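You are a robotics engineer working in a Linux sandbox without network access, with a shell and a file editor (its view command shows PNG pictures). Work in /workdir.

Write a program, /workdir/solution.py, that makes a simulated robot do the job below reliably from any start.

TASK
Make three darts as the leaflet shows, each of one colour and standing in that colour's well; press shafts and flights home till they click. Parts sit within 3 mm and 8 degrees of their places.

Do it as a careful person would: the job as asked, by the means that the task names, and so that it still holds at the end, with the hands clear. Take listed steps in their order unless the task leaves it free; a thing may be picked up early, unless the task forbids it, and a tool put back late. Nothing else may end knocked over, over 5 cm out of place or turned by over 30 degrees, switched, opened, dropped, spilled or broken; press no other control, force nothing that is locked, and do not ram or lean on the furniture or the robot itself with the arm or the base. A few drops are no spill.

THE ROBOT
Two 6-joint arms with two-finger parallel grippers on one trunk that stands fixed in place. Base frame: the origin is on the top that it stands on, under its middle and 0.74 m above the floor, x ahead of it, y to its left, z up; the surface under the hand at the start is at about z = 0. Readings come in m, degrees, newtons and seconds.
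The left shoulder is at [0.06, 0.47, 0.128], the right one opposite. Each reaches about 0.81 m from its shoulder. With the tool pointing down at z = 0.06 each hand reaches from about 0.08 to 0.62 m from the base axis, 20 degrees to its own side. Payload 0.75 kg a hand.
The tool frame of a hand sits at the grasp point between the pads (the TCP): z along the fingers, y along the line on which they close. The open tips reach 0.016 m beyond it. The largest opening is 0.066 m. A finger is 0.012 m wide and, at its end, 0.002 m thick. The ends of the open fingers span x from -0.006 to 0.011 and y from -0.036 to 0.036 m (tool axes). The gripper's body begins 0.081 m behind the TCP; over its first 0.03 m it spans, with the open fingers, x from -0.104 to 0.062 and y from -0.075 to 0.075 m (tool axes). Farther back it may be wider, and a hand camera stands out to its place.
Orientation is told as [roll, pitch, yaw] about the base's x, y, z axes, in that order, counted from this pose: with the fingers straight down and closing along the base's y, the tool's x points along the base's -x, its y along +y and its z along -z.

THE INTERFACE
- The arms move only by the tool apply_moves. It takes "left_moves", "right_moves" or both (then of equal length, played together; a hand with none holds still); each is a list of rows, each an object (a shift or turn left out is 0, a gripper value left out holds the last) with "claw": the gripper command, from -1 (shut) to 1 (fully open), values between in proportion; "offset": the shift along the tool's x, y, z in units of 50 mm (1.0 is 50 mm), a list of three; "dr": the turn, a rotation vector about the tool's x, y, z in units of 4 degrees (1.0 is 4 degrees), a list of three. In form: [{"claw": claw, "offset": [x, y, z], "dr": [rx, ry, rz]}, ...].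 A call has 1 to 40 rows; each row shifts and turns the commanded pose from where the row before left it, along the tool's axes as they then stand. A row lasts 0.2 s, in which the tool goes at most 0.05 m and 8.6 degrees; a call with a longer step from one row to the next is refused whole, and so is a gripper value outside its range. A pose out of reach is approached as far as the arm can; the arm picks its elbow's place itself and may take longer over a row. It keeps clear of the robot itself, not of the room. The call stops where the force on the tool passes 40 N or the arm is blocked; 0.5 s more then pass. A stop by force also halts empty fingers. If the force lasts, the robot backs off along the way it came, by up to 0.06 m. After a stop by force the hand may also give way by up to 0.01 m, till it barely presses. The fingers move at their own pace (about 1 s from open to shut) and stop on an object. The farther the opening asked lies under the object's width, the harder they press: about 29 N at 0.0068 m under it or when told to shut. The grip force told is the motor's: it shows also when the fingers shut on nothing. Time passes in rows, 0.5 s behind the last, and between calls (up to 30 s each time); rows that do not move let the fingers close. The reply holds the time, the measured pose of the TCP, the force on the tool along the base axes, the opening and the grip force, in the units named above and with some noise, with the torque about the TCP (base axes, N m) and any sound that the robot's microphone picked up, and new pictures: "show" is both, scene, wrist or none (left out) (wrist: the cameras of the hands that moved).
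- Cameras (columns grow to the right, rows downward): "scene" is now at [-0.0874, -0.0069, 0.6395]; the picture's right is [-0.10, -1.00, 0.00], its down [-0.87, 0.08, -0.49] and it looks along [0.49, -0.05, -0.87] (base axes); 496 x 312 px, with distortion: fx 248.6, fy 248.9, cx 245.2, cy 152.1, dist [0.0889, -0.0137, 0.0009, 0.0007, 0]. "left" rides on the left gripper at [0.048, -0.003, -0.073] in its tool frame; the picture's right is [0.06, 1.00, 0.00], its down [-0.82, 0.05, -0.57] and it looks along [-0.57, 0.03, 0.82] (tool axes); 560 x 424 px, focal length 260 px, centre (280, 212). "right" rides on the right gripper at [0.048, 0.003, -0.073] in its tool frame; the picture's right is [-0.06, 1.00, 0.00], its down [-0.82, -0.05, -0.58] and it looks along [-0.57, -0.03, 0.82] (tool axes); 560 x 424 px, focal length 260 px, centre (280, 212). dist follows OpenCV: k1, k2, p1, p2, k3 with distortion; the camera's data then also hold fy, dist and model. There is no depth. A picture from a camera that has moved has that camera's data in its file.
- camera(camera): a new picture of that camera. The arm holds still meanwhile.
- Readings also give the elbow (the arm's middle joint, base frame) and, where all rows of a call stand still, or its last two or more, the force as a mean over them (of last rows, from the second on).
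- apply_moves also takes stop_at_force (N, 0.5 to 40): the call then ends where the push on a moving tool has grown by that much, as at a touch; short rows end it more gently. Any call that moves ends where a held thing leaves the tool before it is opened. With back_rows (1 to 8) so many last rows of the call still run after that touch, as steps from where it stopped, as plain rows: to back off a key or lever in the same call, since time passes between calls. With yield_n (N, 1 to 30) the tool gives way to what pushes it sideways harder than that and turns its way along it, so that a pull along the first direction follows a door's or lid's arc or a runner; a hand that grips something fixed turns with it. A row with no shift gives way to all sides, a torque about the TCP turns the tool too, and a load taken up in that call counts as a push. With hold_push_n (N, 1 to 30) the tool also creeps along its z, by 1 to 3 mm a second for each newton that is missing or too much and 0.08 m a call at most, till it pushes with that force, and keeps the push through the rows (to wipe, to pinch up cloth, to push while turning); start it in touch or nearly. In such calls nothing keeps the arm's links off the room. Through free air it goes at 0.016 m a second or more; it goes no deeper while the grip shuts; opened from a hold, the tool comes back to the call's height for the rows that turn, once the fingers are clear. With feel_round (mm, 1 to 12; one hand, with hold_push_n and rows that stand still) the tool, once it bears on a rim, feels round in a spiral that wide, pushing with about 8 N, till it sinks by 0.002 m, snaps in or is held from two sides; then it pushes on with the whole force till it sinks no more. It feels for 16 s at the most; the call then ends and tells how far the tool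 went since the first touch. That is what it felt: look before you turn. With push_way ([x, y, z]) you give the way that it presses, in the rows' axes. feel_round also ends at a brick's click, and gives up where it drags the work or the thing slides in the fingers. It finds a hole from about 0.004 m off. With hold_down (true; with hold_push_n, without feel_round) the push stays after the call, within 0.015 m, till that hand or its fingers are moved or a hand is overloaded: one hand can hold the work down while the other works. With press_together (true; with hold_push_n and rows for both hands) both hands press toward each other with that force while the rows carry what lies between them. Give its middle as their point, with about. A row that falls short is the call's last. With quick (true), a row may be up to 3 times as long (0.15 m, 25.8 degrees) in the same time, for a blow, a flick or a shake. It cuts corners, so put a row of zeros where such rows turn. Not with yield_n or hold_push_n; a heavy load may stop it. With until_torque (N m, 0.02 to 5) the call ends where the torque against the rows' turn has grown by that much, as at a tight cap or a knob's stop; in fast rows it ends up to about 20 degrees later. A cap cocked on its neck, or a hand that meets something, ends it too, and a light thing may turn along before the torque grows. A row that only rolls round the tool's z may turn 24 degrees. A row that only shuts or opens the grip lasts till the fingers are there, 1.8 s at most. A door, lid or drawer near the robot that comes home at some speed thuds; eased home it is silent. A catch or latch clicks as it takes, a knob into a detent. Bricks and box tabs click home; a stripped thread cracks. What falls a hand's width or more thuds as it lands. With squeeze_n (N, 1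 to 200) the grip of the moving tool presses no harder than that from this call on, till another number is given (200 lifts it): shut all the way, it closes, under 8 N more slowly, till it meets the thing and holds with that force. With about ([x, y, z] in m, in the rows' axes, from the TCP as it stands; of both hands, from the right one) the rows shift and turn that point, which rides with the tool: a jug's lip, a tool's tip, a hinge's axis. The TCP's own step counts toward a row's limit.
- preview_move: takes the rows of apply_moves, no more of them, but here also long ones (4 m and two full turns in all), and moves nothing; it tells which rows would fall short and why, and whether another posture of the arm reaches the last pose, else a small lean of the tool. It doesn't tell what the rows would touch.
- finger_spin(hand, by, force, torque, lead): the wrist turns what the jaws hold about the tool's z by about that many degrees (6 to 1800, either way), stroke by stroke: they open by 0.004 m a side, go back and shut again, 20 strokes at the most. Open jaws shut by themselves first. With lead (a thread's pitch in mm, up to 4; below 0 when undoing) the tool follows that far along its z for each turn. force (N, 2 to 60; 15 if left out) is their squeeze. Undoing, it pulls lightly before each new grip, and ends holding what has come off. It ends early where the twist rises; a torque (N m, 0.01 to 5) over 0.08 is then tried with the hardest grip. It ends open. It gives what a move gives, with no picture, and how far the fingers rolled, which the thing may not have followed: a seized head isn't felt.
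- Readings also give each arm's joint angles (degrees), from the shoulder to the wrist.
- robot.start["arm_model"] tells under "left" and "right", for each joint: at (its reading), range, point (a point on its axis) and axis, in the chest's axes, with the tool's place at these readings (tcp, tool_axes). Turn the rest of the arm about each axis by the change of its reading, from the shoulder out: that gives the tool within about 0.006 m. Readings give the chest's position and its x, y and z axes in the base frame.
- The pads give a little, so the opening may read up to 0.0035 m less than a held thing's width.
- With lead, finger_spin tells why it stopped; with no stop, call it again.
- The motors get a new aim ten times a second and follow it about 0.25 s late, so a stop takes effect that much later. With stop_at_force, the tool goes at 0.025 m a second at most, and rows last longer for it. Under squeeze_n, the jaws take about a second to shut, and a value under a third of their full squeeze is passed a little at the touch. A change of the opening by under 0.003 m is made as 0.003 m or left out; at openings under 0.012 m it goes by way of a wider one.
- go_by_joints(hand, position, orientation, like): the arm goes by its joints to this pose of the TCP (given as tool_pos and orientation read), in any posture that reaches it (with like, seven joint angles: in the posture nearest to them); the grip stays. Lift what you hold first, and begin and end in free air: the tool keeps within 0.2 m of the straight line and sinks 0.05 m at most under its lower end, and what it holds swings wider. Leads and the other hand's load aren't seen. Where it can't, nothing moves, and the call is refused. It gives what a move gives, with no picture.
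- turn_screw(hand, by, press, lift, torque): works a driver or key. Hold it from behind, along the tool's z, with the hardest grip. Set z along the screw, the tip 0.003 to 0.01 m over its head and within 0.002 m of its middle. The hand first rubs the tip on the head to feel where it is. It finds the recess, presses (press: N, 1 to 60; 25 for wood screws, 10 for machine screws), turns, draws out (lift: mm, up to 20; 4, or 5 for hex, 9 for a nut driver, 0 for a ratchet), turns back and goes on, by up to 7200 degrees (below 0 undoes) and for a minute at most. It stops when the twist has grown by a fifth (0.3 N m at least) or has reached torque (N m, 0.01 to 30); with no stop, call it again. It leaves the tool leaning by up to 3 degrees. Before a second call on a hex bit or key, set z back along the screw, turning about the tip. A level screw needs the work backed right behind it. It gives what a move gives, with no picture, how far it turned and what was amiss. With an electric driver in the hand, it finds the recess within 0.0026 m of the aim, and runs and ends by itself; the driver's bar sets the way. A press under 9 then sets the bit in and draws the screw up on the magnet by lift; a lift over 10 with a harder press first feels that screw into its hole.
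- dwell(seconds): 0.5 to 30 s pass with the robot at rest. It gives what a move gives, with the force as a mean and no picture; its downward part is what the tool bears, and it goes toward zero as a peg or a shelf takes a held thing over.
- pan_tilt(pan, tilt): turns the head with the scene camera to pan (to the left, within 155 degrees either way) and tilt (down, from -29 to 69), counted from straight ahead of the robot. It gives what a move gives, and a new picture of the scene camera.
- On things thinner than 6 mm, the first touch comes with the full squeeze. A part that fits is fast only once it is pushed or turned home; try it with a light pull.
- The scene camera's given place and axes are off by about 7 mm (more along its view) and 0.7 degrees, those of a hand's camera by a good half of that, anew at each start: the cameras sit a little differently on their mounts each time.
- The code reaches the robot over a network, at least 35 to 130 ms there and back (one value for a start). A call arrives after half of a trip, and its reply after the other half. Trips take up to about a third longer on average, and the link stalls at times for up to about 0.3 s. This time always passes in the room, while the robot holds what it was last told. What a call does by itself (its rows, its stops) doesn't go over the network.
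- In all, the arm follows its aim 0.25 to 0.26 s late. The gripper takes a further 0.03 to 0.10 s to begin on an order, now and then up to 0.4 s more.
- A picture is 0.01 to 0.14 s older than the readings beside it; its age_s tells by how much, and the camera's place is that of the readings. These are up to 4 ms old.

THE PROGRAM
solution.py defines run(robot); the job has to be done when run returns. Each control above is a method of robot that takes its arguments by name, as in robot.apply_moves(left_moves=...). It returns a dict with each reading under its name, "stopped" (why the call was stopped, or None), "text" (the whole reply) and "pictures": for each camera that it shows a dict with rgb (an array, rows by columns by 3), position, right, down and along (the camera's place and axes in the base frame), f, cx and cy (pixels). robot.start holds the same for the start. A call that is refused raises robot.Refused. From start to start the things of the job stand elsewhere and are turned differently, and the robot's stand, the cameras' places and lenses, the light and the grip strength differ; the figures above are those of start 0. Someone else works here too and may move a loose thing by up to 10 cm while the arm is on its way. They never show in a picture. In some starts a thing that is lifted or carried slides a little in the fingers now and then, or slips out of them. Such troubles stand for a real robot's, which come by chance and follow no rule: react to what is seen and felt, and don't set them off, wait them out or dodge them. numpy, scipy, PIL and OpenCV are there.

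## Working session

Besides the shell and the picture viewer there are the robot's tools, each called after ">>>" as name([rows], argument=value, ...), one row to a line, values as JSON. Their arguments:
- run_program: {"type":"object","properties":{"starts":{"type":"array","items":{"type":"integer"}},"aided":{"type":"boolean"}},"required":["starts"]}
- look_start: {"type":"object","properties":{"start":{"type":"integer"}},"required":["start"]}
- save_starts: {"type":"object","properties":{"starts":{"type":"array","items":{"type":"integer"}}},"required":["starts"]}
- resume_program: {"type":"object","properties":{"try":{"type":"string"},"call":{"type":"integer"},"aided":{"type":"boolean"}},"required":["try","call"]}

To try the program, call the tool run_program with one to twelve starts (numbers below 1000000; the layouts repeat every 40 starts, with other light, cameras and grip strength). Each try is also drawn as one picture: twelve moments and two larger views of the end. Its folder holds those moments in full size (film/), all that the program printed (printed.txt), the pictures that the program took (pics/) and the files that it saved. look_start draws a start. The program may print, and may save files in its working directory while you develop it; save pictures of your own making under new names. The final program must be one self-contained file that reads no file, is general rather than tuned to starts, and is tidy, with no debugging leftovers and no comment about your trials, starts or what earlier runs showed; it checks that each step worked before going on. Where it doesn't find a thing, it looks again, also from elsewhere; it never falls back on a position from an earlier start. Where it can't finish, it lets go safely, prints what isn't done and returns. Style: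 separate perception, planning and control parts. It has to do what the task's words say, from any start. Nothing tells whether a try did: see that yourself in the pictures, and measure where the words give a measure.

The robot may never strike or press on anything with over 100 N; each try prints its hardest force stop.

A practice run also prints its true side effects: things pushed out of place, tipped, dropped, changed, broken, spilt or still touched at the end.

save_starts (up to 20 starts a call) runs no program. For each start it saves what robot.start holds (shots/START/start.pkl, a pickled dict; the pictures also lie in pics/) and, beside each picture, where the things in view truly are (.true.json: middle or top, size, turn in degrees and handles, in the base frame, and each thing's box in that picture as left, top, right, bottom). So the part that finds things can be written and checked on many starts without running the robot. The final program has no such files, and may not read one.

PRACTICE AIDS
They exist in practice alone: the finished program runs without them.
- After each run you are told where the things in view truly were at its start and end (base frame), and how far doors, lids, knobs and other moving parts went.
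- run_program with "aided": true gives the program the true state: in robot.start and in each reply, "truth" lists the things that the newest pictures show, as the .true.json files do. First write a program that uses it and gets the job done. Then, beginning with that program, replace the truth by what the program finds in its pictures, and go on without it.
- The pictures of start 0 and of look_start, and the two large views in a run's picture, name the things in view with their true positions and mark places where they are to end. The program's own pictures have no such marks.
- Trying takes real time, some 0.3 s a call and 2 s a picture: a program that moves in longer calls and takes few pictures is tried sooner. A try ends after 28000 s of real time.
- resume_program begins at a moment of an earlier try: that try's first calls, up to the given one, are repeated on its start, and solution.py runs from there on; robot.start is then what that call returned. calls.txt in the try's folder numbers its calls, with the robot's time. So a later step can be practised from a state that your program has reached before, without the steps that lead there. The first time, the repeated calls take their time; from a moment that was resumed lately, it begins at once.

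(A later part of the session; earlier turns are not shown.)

View /workdir/tmp/a.png

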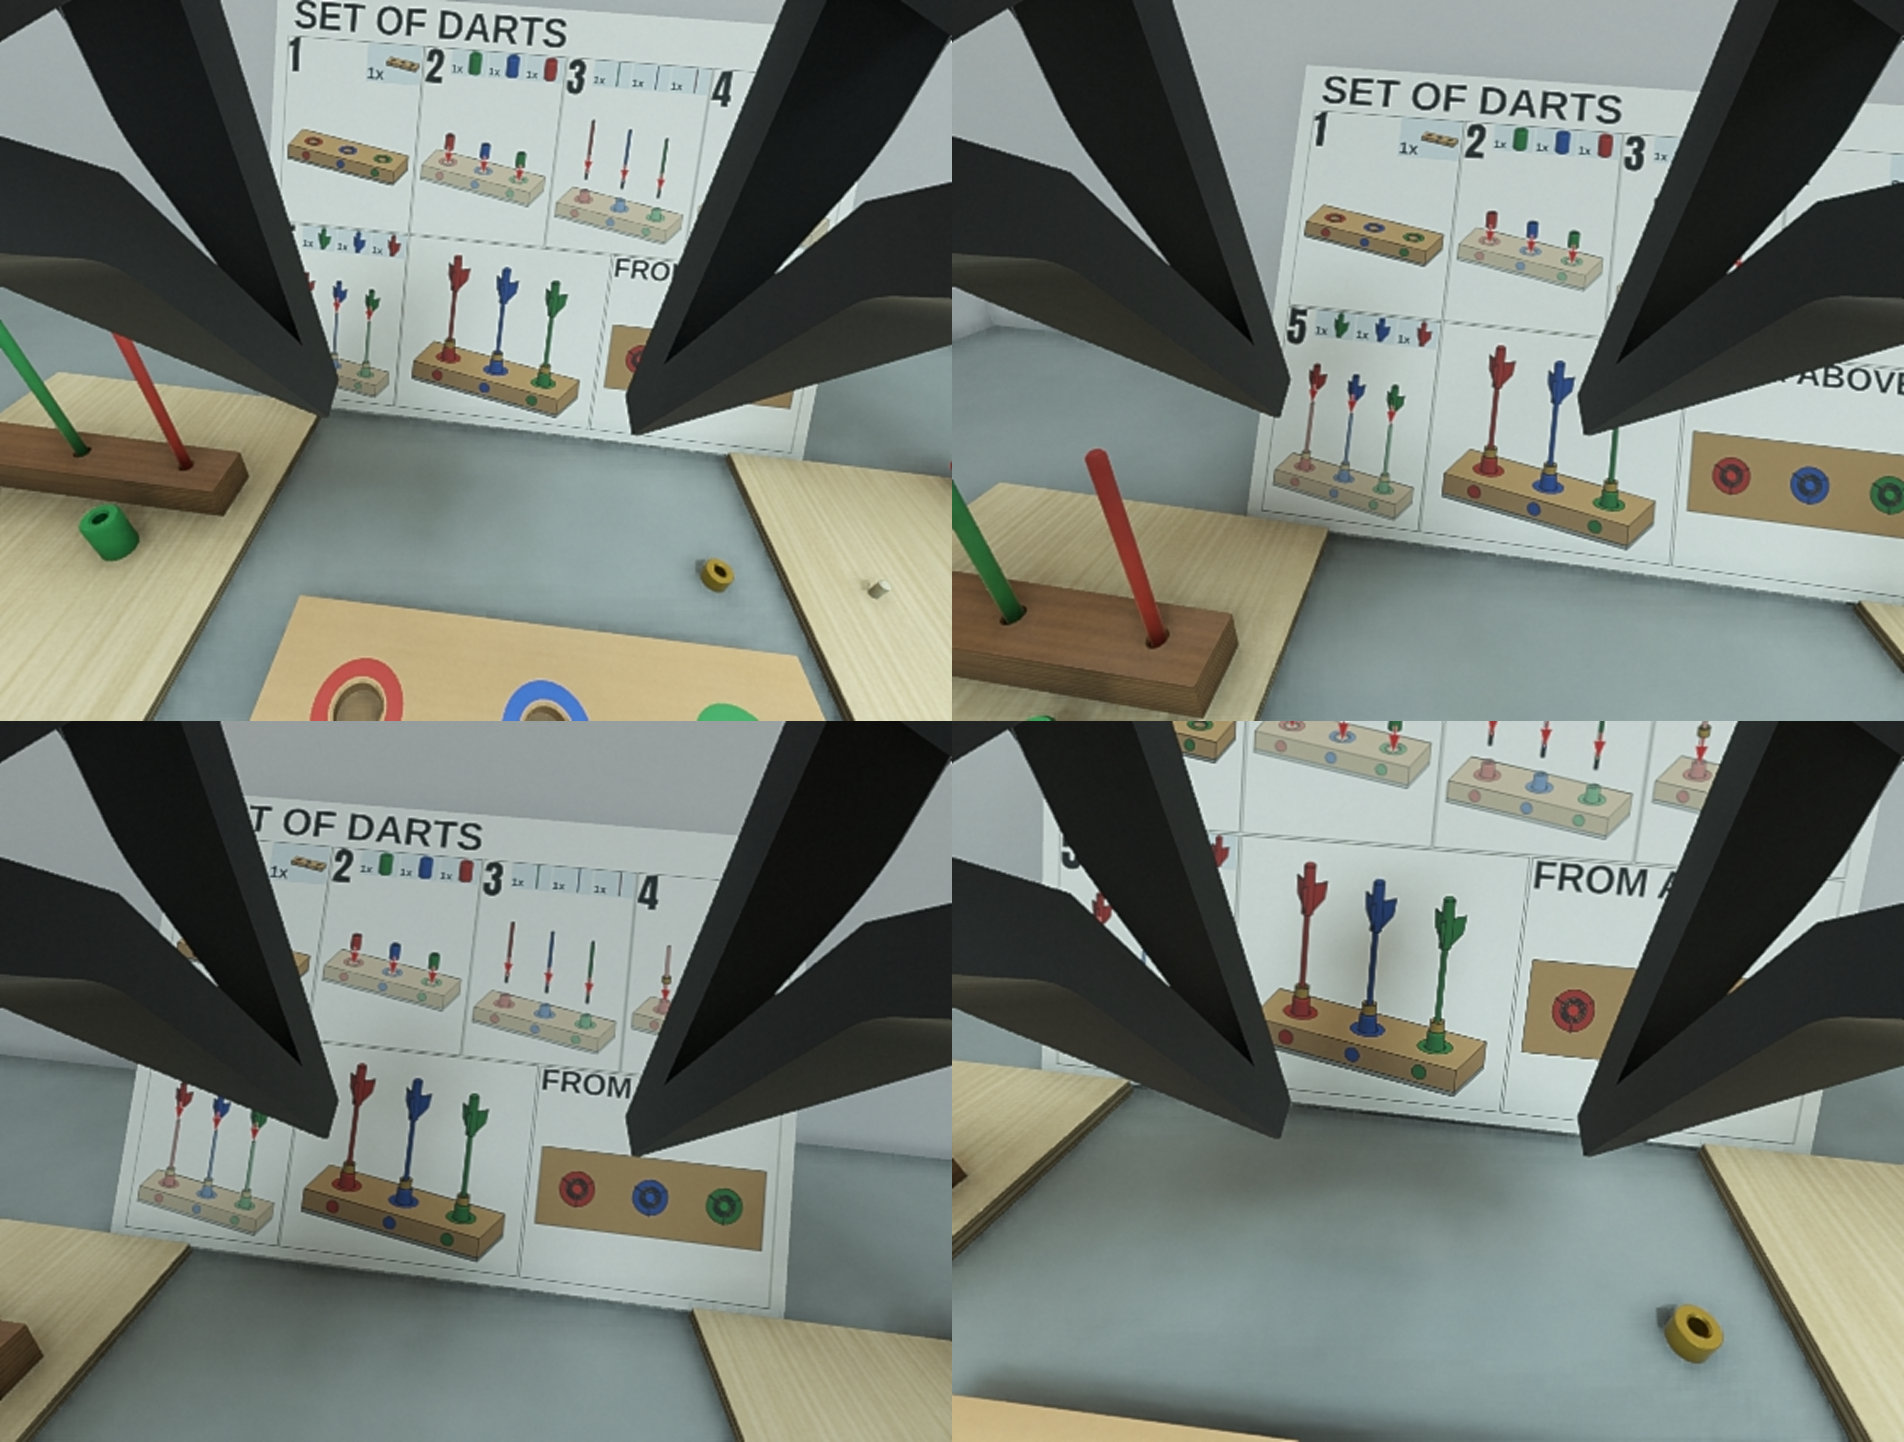

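View /workdir/tmp/b.png

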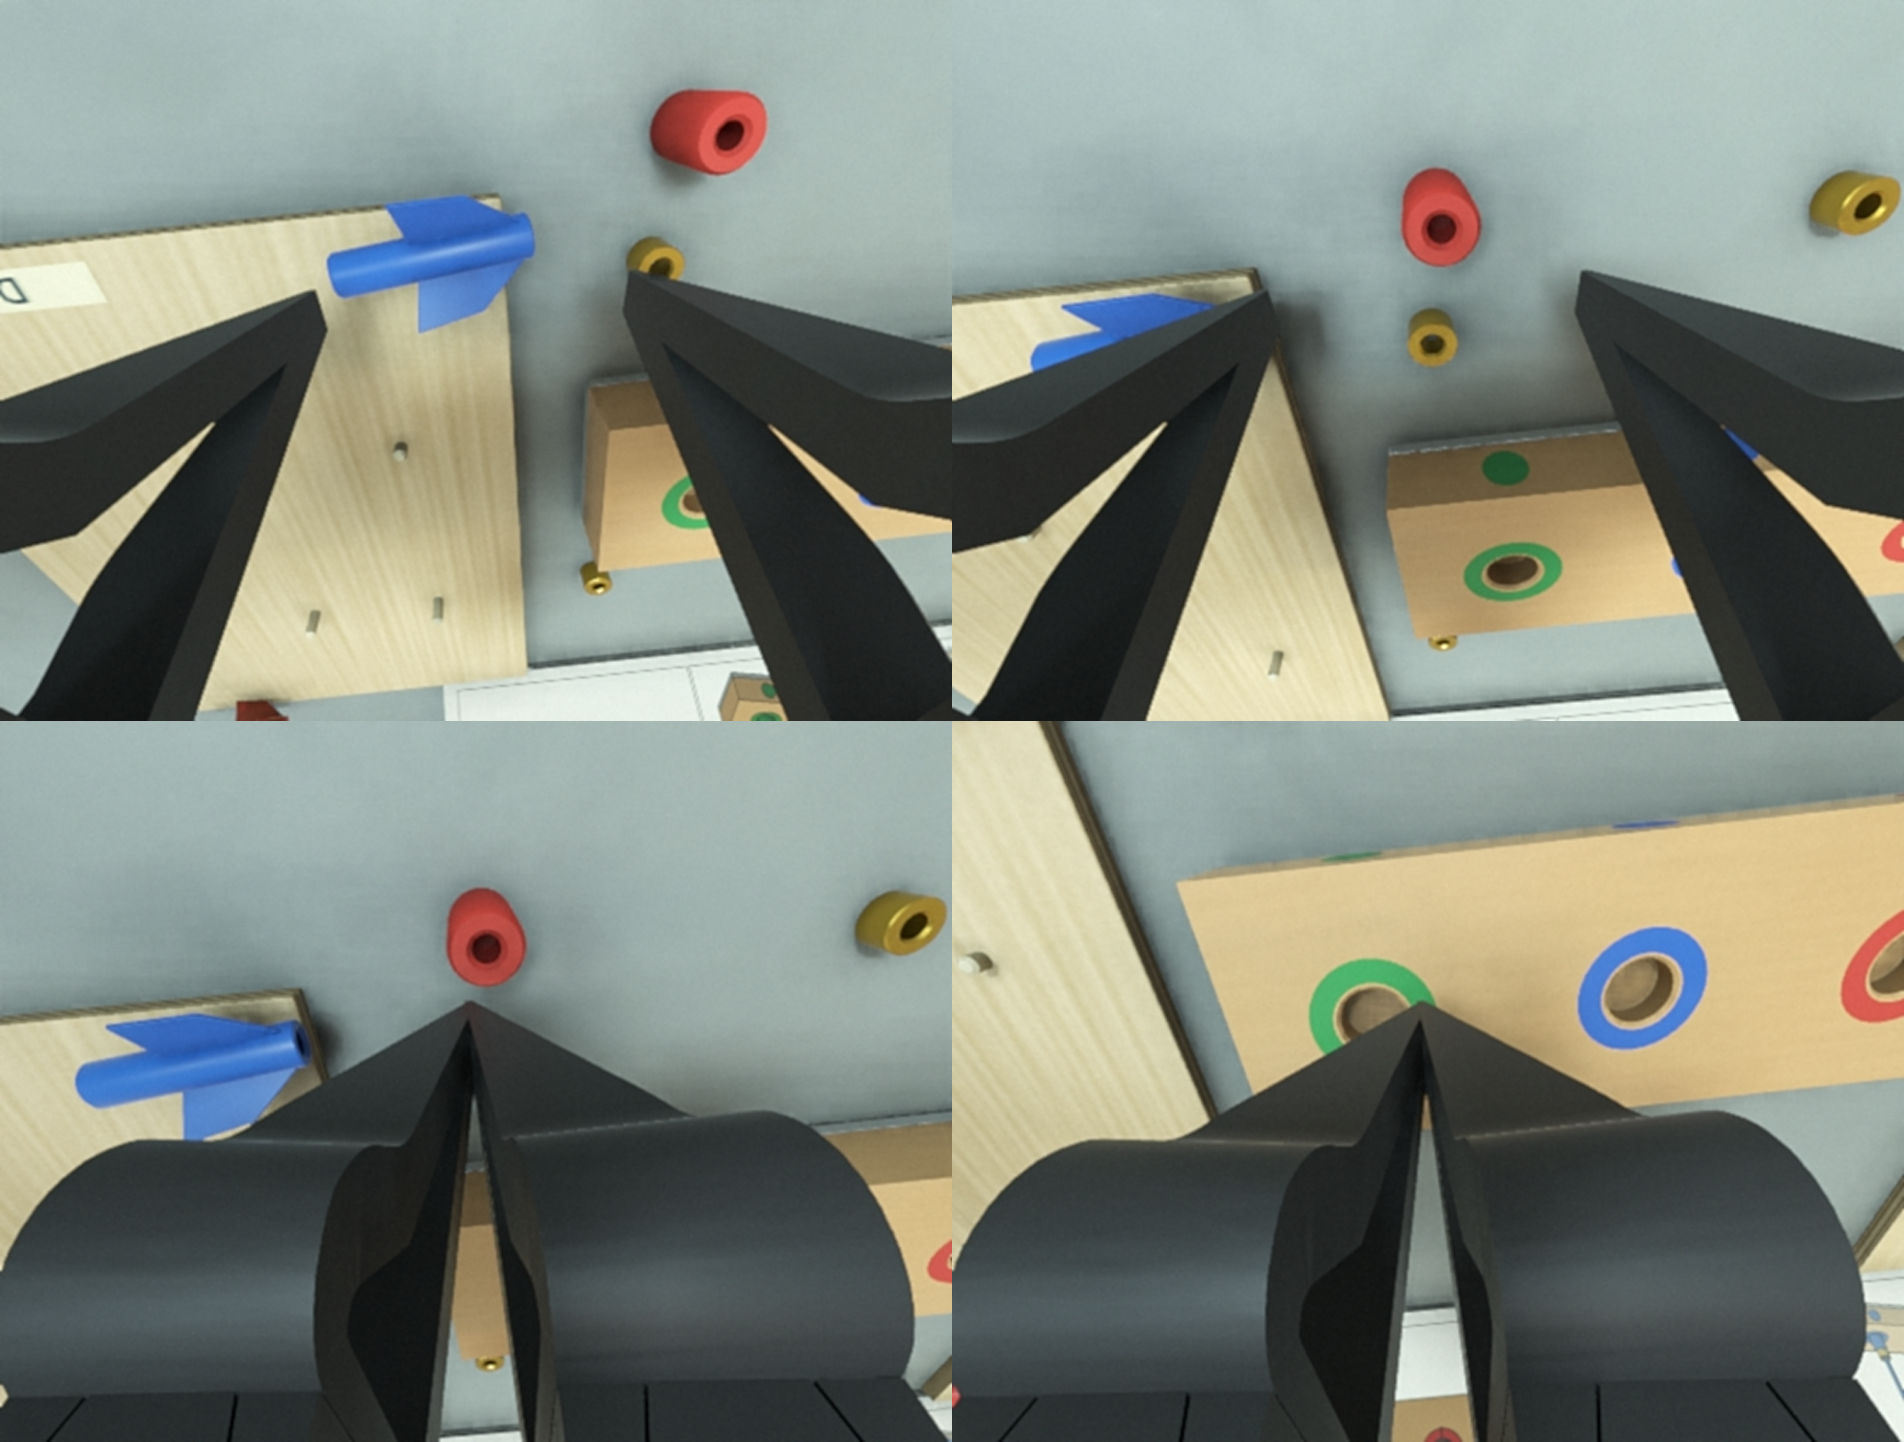

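```bash
cd /workdir; mkdir -p dev; cat > tmp/k.py <<'E'
import pickle,numpy as np,json
from scipy.spatial.transform import Rotation as Rot
np.set_printoptions(precision=4,suppress=True,linewidth=200)
R0=np.diag([-1.,1,-1])
def Rof(o): return Rot.from_euler('xyz',o,degrees=True).as_matrix()@R0
for s in range(0,40,3):
    d=pickle.load(open(f'shots/{s}/start.pkl','rb'))
    out=[]
    for h in('left','right'):
        m=d['arm_model'][h];P=np.array(m['point'])
        R=Rof(d[h+'_orientation']);p=np.array(d[h+'_tool_pos']);c=d['pictures'][h]
        out+=[P[1],np.array([np.linalg.norm(P[3]-P[1]),np.linalg.norm(P[5]-P[3]),np.linalg.norm(np.array(m['tcp'])-P[5])]),R.T@(c['position']-p),R.T@c['along'],c['f'],c['cx'],c['cy'],c['rgb'].shape]
    c=d['pictures']['scene']
    print(s,d['chest position'],d['chest axes'][0],*out[:8]);print('    ',*out[8:]);print('     ',c['position'],c['f'],c['rgb'].shape,d['head pan, tilt'],c['dist'])
E
python3 tmp/k.py; cat shots/0/pics/000_left.true.json | head -c 600
```

```text
0 [-0.0001, 0.0, 0.128] [1.0, 0.0004, 0.0] [0.06 0.47 0.  ] [0.3059 0.3    0.1997] [ 0.0472 -0.0031 -0.0729] [-0.5736  0.0341  0.8184] 259.6 280.0 212.0 (424, 560, 3)
     [ 0.06 -0.47  0.  ] [0.3059 0.3    0.1997] [ 0.047   0.0015 -0.0732] [-0.5743 -0.0342  0.818 ] 259.6 280.0 212.0 (424, 560, 3)
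      [-0.0874 -0.0069  0.6395] 248.6 (312, 496, 3) [-5.5, 60.3] [ 0.0889 -0.0137  0.0009  0.0007  0.    ]
3 [-0.0001, -0.0001, 0.1281] [1.0, 0.0004, 0.0] [0.06 0.47 0.  ] [0.3058 0.3    0.1997] [ 0.0471 -0.0028 -0.0729] [-0.5745  0.0346  0.8178] 259.6 280.0 212.0 (424, 560, 3)
     [ 0.06 -0.47  0.  ] [0.3059 0.3    0.1997] [ 0.0464  0.0024 -0.0733] [-0.5745 -0.035   0.8178] 259.6 280.0 212.0 (424, 560, 3)
      [-0.1021 -0.0111  0.6345] 200.1 (312, 496, 3) [-10.8, 68.8] [ 0.0889 -0.0137  0.0009  0.0007  0.    ]
6 [0.0002, 0.0001, 0.128] [1.0, 0.0004, 0.0] [0.06 0.47 0.  ] [0.3059 0.3    0.1997] [ 0.0475 -0.0037 -0.073 ] [-0.5744  0.0337  0.8179] 259.6 280.0 212.0 (424, 560, 3)
     [ 0.06 -0.47  0.  ] [0.3059 0.3    0.1998] [ 0.0479  0.0015 -0.0733] [-0.5745 -0.0352  0.8177] 259.6 280.0 212.0 (424, 560, 3)
      [-0.0782  0.007   0.6575] 198.3 (312, 496, 3) [4.9, 50.2] [ 0.0889 -0.0137  0.0009  0.0007  0.    ]
9 [0.0001, 0.0, 0.1281] [1.0, 0.0004, 0.0] [0.06 0.47 0.  ] [0.3059 0.3    0.1997] [ 0.0469 -0.0032 -0.0728] [-0.5733  0.0346  0.8186] 259.6 280.0 212.0 (424, 560, 3)
     [ 0.06 -0.47  0.  ] [0.3059 0.3    0.1997] [ 0.0467  0.0016 -0.0732] [-0.574  -0.0338  0.8181] 259.6 280.0 212.0 (424, 560, 3)
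      [-0.0772  0.008   0.6592] 192.3 (312, 496, 3) [5.5, 49.1] [ 0.0889 -0.0137  0.0009  0.0007  0.    ]
12 [-0.0, 0.0, 0.128] [1.0, 0.0, 0.0] [0.06 0.47 0.  ] [0.3059 0.3    0.1997] [ 0.0483 -0.0027 -0.0729] [-0.5738  0.0355  0.8183] 259.6 280.0 212.0 (424, 560, 3)
     [ 0.06 -0.47  0.  ] [0.3059 0.3001 0.1997] [ 0.0487  0.004  -0.0728] [-0.5738 -0.0345  0.8183] 259.6 280.0 212.0 (424, 560, 3)
      [-0.0775 -0.0185  0.6612] 179.6 (312, 496, 3) [-12.7, 47.7] [ 0.0889 -0.0137  0.0009  0.0007  0.    ]
15 [-0.0001, 0.0001, 0.1282] [1.0, 0.0004, 0.0] [0.06 0.47 0.  ] [0.3058 0.3    0.1997] [ 0.0473 -0.0022 -0.073 ] [-0.5736  0.0349  0.8184] 259.6 280.0 212.0 (424, 560, 3)
     [ 0.06 -0.47  0.  ] [0.3059 0.3    0.1998] [ 0.0464  0.0038 -0.0733] [-0.5748 -0.0346  0.8175] 259.6 280.0 212.0 (424, 560, 3)
      [-0.0864 -0.0094  0.6459] 225.0 (312, 496, 3) [-7.2, 57.9] [ 0.0889 -0.0137  0.0009  0.0007  0.    ]
18 [-0.0001, 0.0001, 0.1279] [1.0, 0.0004, 0.0] [0.06 0.47 0.  ] [0.3058 0.3    0.1997] [ 0.0483 -0.0029 -0.073 ] [-0.573   0.0362  0.8187] 259.6 280.0 212.0 (424, 560, 3)
     [ 0.06 -0.47  0.  ] [0.3059 0.3    0.1998] [ 0.049   0.0034 -0.073 ] [-0.5727 -0.0338  0.8191] 259.6 280.0 212.0 (424, 560, 3)
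      [-0.0926  0.0009  0.6413] 241.7 (312, 496, 3) [0.8, 62.6] [ 0.0889 -0.0137  0.0009  0.0007  0.    ]
21 [0.0002, 0.0003, 0.1281] [1.0, 0.0004, 0.0] [0.06 0.47 0.  ] [0.3059 0.3    0.1997] [ 0.047  -0.0035 -0.0728] [-0.575   0.0365  0.8173] 259.6 280.0 212.0 (424, 560, 3)
     [ 0.06 -0.47  0.  ] [0.3059 0.3    0.1998] [ 0.047   0.0009 -0.073 ] [-0.5752 -0.0333  0.8173] 259.6 280.0 212.0 (424, 560, 3)
      [-0.084   0.0015  0.6501] 188.5 (312, 496, 3) [1.2, 55.7] [ 0.0889 -0.0137  0.0009  0.0007  0.    ]
24 [0.0002, -0.0002, 0.1282] [1.0, 0.0, 0.0] [0.06 0.47 0.  ] [0.3058 0.3    0.1997] [ 0.0469 -0.0029 -0.0727] [-0.5736  0.0355  0.8183] 259.6 280.0 212.0 (424, 560, 3)
     [ 0.06 -0.47  0.  ] [0.3059 0.3001 0.1997] [ 0.0461  0.0025 -0.0733] [-0.5728 -0.0346  0.819 ] 259.6 280.0 212.0 (424, 560, 3)
      [-0.0904  0.0128  0.6445] 211.0 (312, 496, 3) [10.4, 60.0] [ 0.0889 -0.0137  0.0009  0.0007  0.    ]
27 [-0.0, -0.0001, 0.128] [1.0, 0.0004, 0.0] [0.06 0.47 0.  ] [0.3058 0.3    0.1997] [ 0.0471 -0.0023 -0.0729] [-0.5731  0.0333  0.8189] 259.6 280.0 212.0 (424, 560, 3)
     [ 0.06 -0.47  0.  ] [0.3059 0.3    0.1997] [ 0.0461  0.0034 -0.0731] [-0.573  -0.0342  0.8189] 259.6 280.0 212.0 (424, 560, 3)
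      [-0.0726 -0.0044  0.666 ] 209.1 (312, 496, 3) [-2.9, 44.5] [ 0.0889 -0.0137  0.0009  0.0007  0.    ]
30 [-0.0, -0.0002, 0.1278] [1.0, 0.0004, 0.0] [0.06 0.47 0.  ] [0.3059 0.3    0.1997] [ 0.0484 -0.0027 -0.0729] [-0.5751  0.0357  0.8173] 259.6 280.0 212.0 (424, 560, 3)
     [ 0.06 -0.47  0.  ] [0.3059 0.2999 0.1997] [ 0.0486  0.0036 -0.073 ] [-0.5742 -0.0326  0.8181] 259.6 280.0 212.0 (424, 560, 3)
      [-0.0919 -0.0171  0.6439] 184.4 (312, 496, 3) [-14.1, 60.4] [ 0.0889 -0.0137  0.0009  0.0007  0.    ]
33 [0.0001, 0.0001, 0.1281] [1.0, 0.0004, 0.0] [0.06 0.47 0.  ] [0.3059 0.3    0.1997] [ 0.0472 -0.0033 -0.073 ] [-0.5741  0.0337  0.8181] 259.6 280.0 212.0 (424, 560, 3)
     [ 0.06 -0.47  0.  ] [0.3059 0.3    0.1998] [ 0.0477  0.002  -0.0732] [-0.5741 -0.0343  0.818 ] 259.6 280.0 212.0 (424, 560, 3)
      [-0.0815 -0.0256  0.6583] 197.8 (312, 496, 3) [-18.0, 49.6] [ 0.0889 -0.0137  0.0009  0.0007  0.    ]
36 [0.0001, -0.0, 0.128] [1.0, 0.0, 0.0] [0.06 0.47 0.  ] [0.3059 0.2999 0.1997] [ 0.0484 -0.0023 -0.0726] [-0.5735  0.0347  0.8185] 259.6 280.0 212.0 (424, 560, 3)
     [ 0.06 -0.47  0.  ] [0.3059 0.3    0.1998] [ 0.0482  0.0049 -0.0735] [-0.5731 -0.0341  0.8187] 259.6 280.0 212.0 (424, 560, 3)
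      [-0.0888 -0.007   0.6454] 257.2 (312, 496, 3) [-5.6, 59.3] [ 0.0889 -0.0137  0.0009  0.0007  0.    ]
39 [-0.0001, -0.0003, 0.1279] [1.0, 0.0004, 0.0] [0.06 0.47 0.  ] [0.3059 0.3    0.1997] [ 0.0469 -0.0028 -0.0724] [-0.5746  0.0342  0.8177] 259.6 280.0 212.0 (424, 560, 3)
     [ 0.06 -0.47  0.  ] [0.3058 0.3    0.1997] [ 0.0462  0.0018 -0.0732] [-0.5745 -0.0344  0.8179] 259.6 280.0 212.0 (424, 560, 3)
      [-0.0878  0.0095  0.6466] 185.2 (312, 496, 3) [7.5, 58.4] [ 0.0889 -0.0137  0.0009  0.0007  0.    ]
{"time_s": 0.0, "things": [{"name": "dart stand", "centre": [0.261, -0.023, 0.016], "size": [0.23, 0.08, 0.032], "yaw": -106.0, "tilt": 0, "foot_top_z": [0.0, 0.032], "box": [28, 0, 289, 89]}, {"name": "red dart nose", "centre": [0.374, 0.088, 0.014], "size": [0.018, 0.018, 0.028], "yaw": -58.0, "tilt": 0, "foot_top_z": [0.0, 0.028], "box": [265, 118, 283, 141]}, {"name": "brass collar", "centre": [0.368, -0.278, 0.015], "size": [0.015, 0.014, 0.011], "yaw": -52.0, "tilt": 0, "foot_top_z": [0.009, 0.02]}, {"name": "blue dart nose", "centre": [0.422, 0.338, 0.023], "size": [0.018, 0.018, 0.028]
```

View /workdir/runs/004_start1/film.png

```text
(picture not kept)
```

```bash
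cd /workdir; cat > dev/base0.py <<'E'
import numpy as np, pickle, time, cv2
from scipy.spatial.transform import Rotation as Rot
np.set_printoptions(precision=4,suppress=True,linewidth=200)
R0=np.diag([-1.,1,-1])
def Rof(o): return Rot.from_euler('xyz',o,degrees=True).as_matrix()@R0
def rv2R(v): return Rot.from_rotvec(v).as_matrix()
def R2rv(R): return Rot.from_matrix(R).as_rotvec()
def Rz(a): c,s=np.cos(a),np.sin(a); return np.array([[c,-s,0],[s,c,0],[0,0,1]])
def Ry(a): c,s=np.cos(a),np.sin(a); return np.array([[c,0,s],[0,1,0],[-s,0,c]])
SH={'left':np.array([.06,.47,.128]),'right':np.array([.06,-.47,.128])}
L1,L2,L3=np.hypot(.3,.06),0.3,0.1997; B=np.arctan2(.06,.3)
def qread(r,h):
    q=np.radians(np.array(r[h+'_joint angles'])[[0,1,3,4,5,6]])
    return q*(np.array([-1,1,1,-1,1,-1]) if h=='left' else 1)
def fk(h,q):
    A=Rz(q[0]); e=SH[h]+A@Ry(q[1]+B)[:,2]*L1
    F=A@Ry(q[1]+q[2]); w=e+F[:,2]*L2
    R=F@Rz(q[3])@Ry(q[4])@Rz(q[5])
    return w+R[:,2]*L3,R
LO=np.radians([-175,-104,2,-175,-105,-175]);HI=np.radians([175,70,178,175,126,175])
def ik(h,p,R):
    w=p-R[:,2]*L3-SH[h]; q0=np.arctan2(w[1],w[0]); r=np.hypot(w[0],w[1]); d=np.linalg.norm(w)
    c=(d*d-L1*L1-L2*L2)/(2*L1*L2)
    if abs(c)>1: return None
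    bend=np.arccos(c); up=np.arctan2(r,w[2])-np.arctan2(L2*np.sin(bend),L1+L2*c)
    q1=up-B;q2=bend+B
    M=(Rz(q0)@Ry(q1+q2)).T@R
    q4=np.arccos(np.clip(M[2,2],-1,1)); q3=np.arctan2(M[1,2],M[0,2]); q5=np.arctan2(M[2,1],-M[2,0])
    q=np.array([q0,q1,q2,q3,q4,q5])
    return q if np.all(q>LO+.03) and np.all(q<HI-.03) else None
def pose(r,h): return np.array(r[h+'_tool_pos']),Rof(r[h+'_orientation'])
def torows(poses):
    return [{'offset':list(Ra.T@(pb-pa)/.05),'dr':list(np.degrees(R2rv(Ra.T@Rb))/4)} for (pa,Ra),(pb,Rb) in zip(poses,poses[1:])]
def jpath(h,qa,qb,step=.04,ang=8):
    n=1
    while True:
        P=[fk(h,qa+(qb-qa)*t) for t in np.linspace(0,1,n+1)]
        if all(np.linalg.norm(a[0]-b[0])<step and np.degrees(np.linalg.norm(R2rv(a[1].T@b[1])))<ang for a,b in zip(P,P[1:])): return P
        n+=1
def toolR(az,tilt,roll): return Rz(az)@Ry(np.pi-tilt)@Rz(roll)
E
cat dev/base0.py > solution.py; cat >> solution.py <<'E'
def run(robot):
    rng=np.random.default_rng(1); r=robot.start; log=[]; t0=time.time()
    Q={h:ik(h,*pose(r,h)) for h in SH}
    for h in SH: print(np.degrees(Q[h]),np.degrees(qread(r,h)),fk(h,qread(r,h))[0],pose(r,h)[0])
    def goq(h,q,show='none'):
        rows=torows(jpath(h,Q[h],q))+[{}]*2
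        while rows:
            r=robot.apply_moves(**{h+'_moves':rows[:40]},show=show if len(rows)<=40 else 'none'); rows=rows[40:]
        Q[h]=q
        return r
    park={h:ik(h,np.array([.25,s*.38,.25]),toolR(-s*.5,0,0)) for h,s in(('left',1),('right',-1))}
    for h in SH: goq(h,park[h])
    for h,s in(('left',1),('right',-1)):
        n=0
        while n<28:
            tgt=np.array([.27,-.03,.03]) if n%4 else np.array([.3,s*.2,.01])
            R=toolR(rng.uniform(-np.pi,np.pi),rng.uniform(0,.9),rng.uniform(-np.pi,np.pi))
            look=R@np.array([-.3,0,.95]); p=tgt-look*rng.uniform(.2,.3)-R@np.array([.048,0,-.073])
            q=ik(h,p,R)
            if q is None or q[4]<.4 or abs(q[3])>1.5: continue
            ok=True
            for pp,RR in jpath(h,Q[h],q):
                pts=np.array([pp+RR@np.array([x,y,-.081]) for x in(-.104,.062) for y in(-.075,.075)]+[pp+RR[:,2]*.016])
                if pts[:,2].min()<.07 or pts[:,0].max()>.46 or pts[:,0].min()<.1 or pts[:,2].min()<.15 and (pts[:,1].max()>.13 and pts[:,0].max()>.33): ok=False
            if not ok: continue
            r=goq(h,q,'wrist'); r['h']=h; r['cmd']=q; log.append(r); n+=1
            print(h,np.degrees(q).round(1),np.degrees(ik(h,*pose(r,h))-q).round(2),r[h+'_contact_force'],r['stopped'])
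        goq(h,park[h])
    print('real',time.time()-t0,r['clock'])
    pickle.dump(log,open('log.pkl','wb'))
E
```

```text
(no output)
```

>>> run_program(starts=[1,2,4], aided=true)

```text
start 1: the program crashed; ended at 121 s after 36 calls; force stops 0; side effects: none; picture: runs/005_start1/film.png
truly, at the start (base frame, m): dart stand middle [0.279, -0.038, 0.016], turned -89.0 degrees; red dart nose middle [0.157, -0.13, 0.014], turned -27.0 degrees; brass collar middle [0.166, -0.017, 0.006], turned -60.0 degrees; blue dart nose middle [0.299, 0.401, 0.014], turned 172.0 degrees; brass collar middle [0.371, -0.143, 0.006], turned 67.0 degrees; green dart nose middle [0.339, 0.192, 0.023], turned -129.0 degrees; brass collar middle [0.196, -0.135, 0.006], turned -59.0 degrees; red dart shaft middle [0.38, 0.173, 0.071], turned -90.0 degrees; red dart flight middle [0.462, -0.36, 0.023], turned -8.0 degrees; blue dart shaft middle [0.38, 0.303, 0.071], turned -90.0 degrees; blue dart flight middle [0.178, -0.204, 0.023], turned 4.0 degrees; green dart shaft middle [0.38, 0.238, 0.071], turned -90.0 degrees; green dart flight middle [0.172, -0.385, 0.023], turned 173.0 degrees; shaft board middle [0.32, 0.238, 0.017], turned -90.0 degrees; flight board middle [0.32, -0.293, 0.011], turned -90.0 degrees; dart leaflet middle [0.566, -0.028, 0.133], turned -90.0 degrees
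truly, at the end (base frame, m): dart stand middle [0.279, -0.038, 0.016], turned -89.0 degrees; red dart nose middle [0.157, -0.13, 0.014], turned -27.0 degrees; brass collar middle [0.166, -0.017, 0.006], turned -60.0 degrees; brass collar middle [0.371, -0.143, 0.006], turned 67.0 degrees; green dart nose middle [0.339, 0.192, 0.023], turned -129.0 degrees; brass collar middle [0.196, -0.135, 0.006], turned -59.0 degrees; red dart shaft middle [0.38, 0.173, 0.071], turned -90.0 degrees; red dart flight middle [0.462, -0.36, 0.023], turned -8.0 degrees; blue dart shaft middle [0.38, 0.303, 0.071], turned -90.0 degrees; blue dart flight middle [0.178, -0.204, 0.023], turned 4.0 degrees; green dart flight middle [0.172, -0.385, 0.023], turned 173.0 degrees; flight board middle [0.32, -0.293, 0.011], turned -90.0 degrees; dart leaflet middle [0.566, -0.028, 0.133], turned -90.0 degrees; shaft board middle [0.32, 0.238, 0.017], turned -90.0 degrees
15  0.07] [2.4, -8.6, -2.3] None
left [-64.3  37.8  41.3  -4.1 102.3   5.7] [-0.2   0.48 -1.07  0.64  0.64  0.08] [1.8, -3.2, 2.4] None
left [-70.6  29.   53.1   4.1  95.3 -10.5] [-0.15  1.16 -0.15  0.09 -0.    0.46] [5.5, -13.8, 4.2] None
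left [ -65.3   35.1   53.6   -4.4   85.8 -147.2] [-0.2  -0.15 -0.46  0.53  0.36  0.31] [0.5, -1.0, 3.1] None
left [-59.5  28.3  56.7  14.1 109.9 147.9] [-0.14  1.5  -0.98  0.06  0.41 -0.  ] [5.3, -9.8, 0.7] None
left [ -55.8    0.5  102.1  -23.6   46.7 -152.1] [ 0.02  0.74 -0.32  0.16  0.37  0.05] [4.7, -7.3, 0.3] None
left [ -62.4    2.6  113.2  -20.2   26.2 -143.9] [-0.03 -0.62 -0.35  0.3   0.45 -0.06] [1.0, 0.5, 3.7] None
left [ -71.7   14.2   72.3    0.8   75.6 -114. ] [-0.02 -0.57  0.85  0.12 -0.44 -0.36] [-2.5, 8.8, -5.5] None
left [-55.9 -16.8 116.4   3.7  70.1 -46.8] [-0.4   0.32 -0.43  0.05  0.47 -0.62] [3.4, -5.0, 1.8] None
left [-65.8  37.3  35.8   2.5 105.6  61.9] [-0.07  0.21 -0.82  0.26  0.67 -0.12] [-6.5, 13.9, -6.2] None
left [-64.9  46.6  27.3  -0.3 106.3 102.1] [-0.31  0.76 -1.76  0.47  0.96 -0.21] [-4.8, 12.8, -5.8] None
left [-45.3  34.6  67.5 -37.9  84.1  44.9] [-0.17  1.57 -0.98  0.58  0.5  -0.29] [9.0, -10.4, -0.5] None
left [-72.9  28.4  70.2  25.9 112.2  16.4] [-0.02  1.44 -0.87  0.1   0.1   0.25] [3.2, -12.1, 0.7] None
left [ -77.4   37.1   46.2   13.4   92.9 -132.6] [ 0.73 -1.37  3.67  2.51  4.15 25.42] [-3.2, 12.0, -3.0] None
left [-65.8  38.7  37.9  -0.2 104.7  27.4] [ -4.83  13.73 -22.64  12.59  15.34 -32.46] [-2.1, 5.3, -0.1] None
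left [-69.8  36.6  36.9   0.4 106.5 -39. ] [ -0.92  16.14 -22.55  11.7   14.06  25.92] [-1.0, 5.2, -0.2] None
right [ 51.4 -32.1 134.2  -6.9  54.9 -30.1] [-0.26 -0.   -0.3   0.44  0.16 -0.28] [2.5, 3.3, 2.9] None
right [ 65.6  43.4  26.1  -7.1 117.  -91.3] [ -9.   -48.56  69.71   0.13 -39.98  39.29] [-4.2, -4.9, -4.2] None
right [ 66.5  26.4  65.5  -2.3  85.3 164.9] [  -9.9   -31.41   30.12   -4.66   -8.27 -216.52] [-3.3, -5.3, -4.8] None
Traceback (most recent call last):
  File "solution.py", line 67, in run
    print(h,np.degrees(q).round(1),np.degrees(ik(h,*pose(r,h))-q).round(2),r[h+'_contact_force'],r['stopped'])
                                              ~~~~~~~~~~~~~~~~^~
TypeError: unsupported operand type(s) for -: 'NoneType' and 'float'

start 2: the program crashed; ended at 144 s after 52 calls; force stops 0; side effects: none; picture: runs/005_start2/film.png
truly, at the start (base frame, m): dart stand middle [0.248, -0.022, 0.016], turned -83.0 degrees; red dart nose middle [0.38, 0.018, 0.014], turned -21.0 degrees; brass collar middle [0.397, -0.256, 0.015], turned 167.0 degrees; blue dart nose middle [0.489, 0.276, 0.009], turned 98.0 degrees; brass collar middle [0.372, -0.083, 0.006], turned -27.0 degrees; green dart nose middle [0.402, 0.065, 0.014], turned -74.0 degrees; brass collar middle [0.191, -0.311, 0.015], turned 138.0 degrees; red dart shaft middle [0.377, 0.182, 0.071], turned -92.0 degrees; red dart flight middle [0.245, -0.289, 0.023], turned -51.0 degrees; blue dart shaft middle [0.381, 0.311, 0.071], turned -92.0 degrees; blue dart flight middle [0.425, -0.337, 0.023], turned -17.0 degrees; green dart shaft middle [0.379, 0.246, 0.071], turned -92.0 degrees; green dart flight middle [0.252, -0.436, 0.014], turned 26.0 degrees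; flight board middle [0.304, -0.283, 0.011], turned -92.0 degrees; shaft board middle [0.319, 0.248, 0.017], turned -92.0 degrees; dart leaflet middle [0.557, -0.025, 0.133], turned -92.0 degrees
truly, at the end (base frame, m): dart stand middle [0.248, -0.022, 0.016], turned -83.0 degrees; red dart nose middle [0.38, 0.018, 0.014], turned -21.0 degrees; brass collar middle [0.397, -0.256, 0.015], turned 167.0 degrees; blue dart nose middle [0.489, 0.276, 0.009], turned 98.0 degrees; brass collar middle [0.372, -0.083, 0.006], turned -27.0 degrees; green dart nose middle [0.402, 0.065, 0.014], turned -74.0 degrees; brass collar middle [0.191, -0.311, 0.015], turned 138.0 degrees; red dart shaft middle [0.377, 0.182, 0.071], turned -92.0 degrees; red dart flight middle [0.245, -0.289, 0.023], turned -51.0 degrees; blue dart shaft middle [0.381, 0.311, 0.071], turned -92.0 degrees; blue dart flight middle [0.425, -0.337, 0.023], turned -17.0 degrees; green dart shaft middle [0.379, 0.246, 0.071], turned -92.0 degrees; green dart flight middle [0.252, -0.436, 0.014], turned 26.0 degrees; flight board middle [0.304, -0.283, 0.011], turned -92.0 degrees; dart leaflet middle [0.557, -0.025, 0.133], turned -92.0 degrees; shaft board middle [0.319, 0.248, 0.017], turned -92.0 degrees
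-4.75   -8.3  -214.04] [-4.6, -8.5, -5.9] None
right [  51.8   34.4   51.2   14.7   99.  -123.7] [  4.57 -40.05  45.27 -21.87 -22.34  73.09] [-1.9, -4.2, 0.0] None
right [ 66.6   1.5  95.9 -21.9  86.9 -81.2] [-10.28  -7.1    0.5   14.73 -10.34  30.42] [-0.5, -2.2, -0.3] None
right [ 41.7  12.9  88.9  35.2  72.1 135.1] [  12.35  -18.6     9.27  -34.92   -1.52 -161.88] [-0.2, -0.3, -1.3] stopped in row 6 (left hand): the arm was blocked; the commanded pose is now the measured one
right [ 69.7 -10.6 109.8  -1.   53.4  89.4] [ -35.55   39.99  -64.06   23.66   54.88 -222.39] [-11.9, -8.0, -6.4] None
right [ 38.9   2.2 112.5  49.9  53.9 118.2] [   5.13   12.3   -40.17  -39.97   30.27 -196.1 ] [8.1, 4.4, 4.9] None
right [ 23.5 -15.6 125.2  23.6  61.6 -90.4] [ 20.64  30.16 -52.82 -13.66  23.15  10.66] [1.2, -3.4, -1.9] None
right [ 61.3  16.9  67.5   2.1  94.4 -19.9] [-17.1   -2.42   4.84   7.81  -9.64 -59.72] [2.7, -1.4, -2.3] None
right [  60.8   20.2   70.1    2.3   82.5 -137.5] [-16.57  -5.66   2.22   7.53   2.31  57.83] [2.7, -2.1, -2.1] None
right [ 71.5  33.9  53.3  -7.8  96.7 123.2] [ -27.31  -19.36   18.96   17.64  -11.87 -202.87] [0.9, -1.7, -3.1] None
right [ 53.8  28.1  66.   -8.3 110.9 -37.7] [ -9.61 -13.57   6.25  18.2  -26.09 -41.95] [2.6, -2.6, -2.9] None
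right [  70.7    5.6   95.1  -10.5   59.2 -167.8] [-26.49   8.9  -22.81  20.41  25.71  88.06] [2.8, -1.3, -1.4] None
right [ 58.8   6.3  93.9   7.3  67.6 -20.5] [-14.69   7.89 -20.98   2.79  16.64 -55.65] [10.0, 3.0, 3.8] None
right [ 45.8  17.2  70.3  27.1  86.8 124. ] [  -1.72   -2.94    2.46  -16.98   -2.49 -200.05] [9.0, 3.2, 4.1] None
right [ 54.7  29.4  59.9  -4.2 116.6  25.5] [ -10.62  -15.24   13.04   14.37  -32.6  -101.51] [9.4, 2.4, 2.3] None
right [ 66.1  20.3  61.   -4.4  99.4 -25.8] [ -36.61  -18.37   25.16   40.8    -2.23 -126.7 ] [6.9, 5.0, 2.7] None
right [66.5 17.4 78.5 -1.3 79.7 31.4] [ -32.54  -16.24   19.78   39.73   11.13 -131.63] [3.7, 1.9, 2.6] None
Traceback (most recent call last):
  File "solution.py", line 67, in run
    print(h,np.degrees(q).round(1),np.degrees(ik(h,*pose(r,h))-q).round(2),r[h+'_contact_force'],r['stopped'])
                                              ~~~~~~~~~~~~~~~~^~
TypeError: unsupported operand type(s) for -: 'NoneType' and 'float'

start 4: the program crashed; ended at 198 s after 53 calls; force stops 0; side effects: none; picture: runs/005_start4/film.png
truly, at the start (base frame, m): dart stand middle [0.242, -0.041, 0.016], turned -82.0 degrees; red dart nose middle [0.387, -0.001, 0.014], turned -37.0 degrees; brass collar middle [0.448, -0.288, 0.015], turned 147.0 degrees; blue dart nose middle [0.34, 0.162, 0.023], turned -103.0 degrees; brass collar middle [0.219, -0.275, 0.015], turned -104.0 degrees; green dart nose middle [0.363, 0.253, 0.023], turned 134.0 degrees; brass collar middle [0.366, -0.17, 0.006], turned 61.0 degrees; red dart shaft middle [0.391, 0.151, 0.071], turned -91.0 degrees; red dart flight middle [0.285, -0.384, 0.023], turned 159.0 degrees; blue dart shaft middle [0.393, 0.281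, 0.071], turned -91.0 degrees; blue dart flight middle [0.363, -0.069, 0.014], turned -39.0 degrees; green dart shaft middle [0.392, 0.216, 0.071], turned -91.0 degrees; green dart flight middle [0.225, -0.383, 0.023], turned -57.0 degrees; flight board middle [0.321, -0.314, 0.011], turned -91.0 degrees; shaft board middle [0.332, 0.217, 0.017], turned -91.0 degrees; dart leaflet middle [0.573, -0.054, 0.133], turned -91.0 degrees
truly, at the end (base frame, m): dart stand middle [0.242, -0.041, 0.016], turned -82.0 degrees; red dart nose middle [0.387, -0.001, 0.014], turned -37.0 degrees; brass collar middle [0.448, -0.288, 0.015], turned 147.0 degrees; blue dart nose middle [0.34, 0.162, 0.023], turned -103.0 degrees; brass collar middle [0.219, -0.275, 0.015], turned -104.0 degrees; green dart nose middle [0.363, 0.253, 0.023], turned 134.0 degrees; brass collar middle [0.366, -0.17, 0.006], turned 61.0 degrees; red dart shaft middle [0.391, 0.151, 0.071], turned -91.0 degrees; red dart flight middle [0.285, -0.384, 0.023], turned 159.0 degrees; blue dart shaft middle [0.393, 0.281, 0.071], turned -91.0 degrees; blue dart flight middle [0.363, -0.069, 0.014], turned -39.0 degrees; green dart shaft middle [0.392, 0.216, 0.071], turned -91.0 degrees; green dart flight middle [0.225, -0.383, 0.023], turned -57.0 degrees; flight board middle [0.321, -0.314, 0.011], turned -91.0 degrees; shaft board middle [0.332, 0.217, 0.017], turned -91.0 degrees; dart leaflet middle [0.573, -0.054, 0.133], turned -91.0 degrees
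.7] [  4.52 -40.04  44.96 -21.99 -22.48  73.18] [-0.1, -1.2, 0.6] None
right [ 66.6   1.5  95.9 -21.9  86.9 -81.2] [-10.28  -7.05   0.15  14.62 -10.34  30.44] [0.1, 1.1, 0.9] None
right [ 41.7  12.9  88.9  35.2  72.1 135.1] [-12.08 -15.89  22.74  36.13 -26.54  -7.92] [-1.6, -0.5, 1.6] None
right [ 69.7 -10.6 109.8  -1.   53.4  89.4] [-27.78  -0.01  -1.8   22.17 -19.56  45.2 ] [0.1, 0.6, 2.7] stopped in row 9 (right hand): the arm was blocked (hand on the other arm); the commanded pose is now the measured one
right [ 38.9   2.2 112.5  49.9  53.9 118.2] [ -1.91  -3.68  26.5  104.42 -17.75 -28.19] [0.9, 0.7, 3.1] None
right [ 23.5 -15.6 125.2  23.6  61.6 -90.4] [ 30.75  -9.16  30.9  105.58 -49.55   0.37] [4.7, 3.3, -0.2] None
right [ 61.3  16.9  67.5   2.1  94.4 -19.9] [-42.24 -11.87  29.89  51.14 -26.4   15.31] [-6.1, -2.8, -1.8] None
right [  60.8   20.2   70.1    2.3   82.5 -137.5] [-38.92  -9.67  26.13  50.66 -24.75  15.1 ] [-6.1, -2.5, -1.2] None
right [ 71.5  33.9  53.3  -7.8  96.7 123.2] [-44.44  -5.15   6.98  48.86 -17.51  24.07] [-9.5, -5.0, -3.0] None
right [ 53.8  28.1  66.   -8.3 110.9 -37.7] [-33.35  -8.79  34.65  62.11 -25.94  11.72] [7.5, 3.6, -2.1] None
right [  70.7    5.6   95.1  -10.5   59.2 -167.8] [-35.32   0.12  -0.65  36.14 -12.72  31.19] [3.0, 1.0, -3.6] None
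right [ 58.8   6.3  93.9   7.3  67.6 -20.5] [-29.44  -4.6   16.49  51.2  -24.55  16.64] [6.2, 4.5, -0.8] None
right [ 45.8  17.2  70.3  27.1  86.8 124. ] [-34.16 -15.02  49.72  60.81 -29.69  -6.55] [-0.4, 0.8, 2.9] None
right [ 54.7  29.4  59.9  -4.2 116.6  25.5] [-36.58 -12.02  38.63  60.97 -27.87  11.4 ] [-7.0, -2.9, -0.9] None
right [ 66.1  20.3  61.   -4.4  99.4 -25.8] [-45.71  -9.6   24.69  49.91 -23.39  20.25] [1.5, 0.1, -2.9] None
right [66.5 17.4 78.5 -1.3 79.7 31.4] [-38.21  -5.25  10.32  48.4  -19.96  18.74] [0.2, -0.7, 3.1] None
right [  64.1   30.    53.1   -2.1   95.5 -142.5] [-43.01 -11.56  27.99  49.78 -25.87  18.07] [-6.8, -2.5, -0.4] None
Traceback (most recent call last):
  File "solution.py", line 67, in run
    print(h,np.degrees(q).round(1),np.degrees(ik(h,*pose(r,h))-q).round(2),r[h+'_contact_force'],r['stopped'])
                                              ~~~~~~~~~~~~~~~~^~
TypeError: unsupported operand type(s) for -: 'NoneType' and 'float'
```

```bash
cd /workdir; ls runs
```

```text
002_start1
004_start1
005_start1
005_start2
005_start4
```

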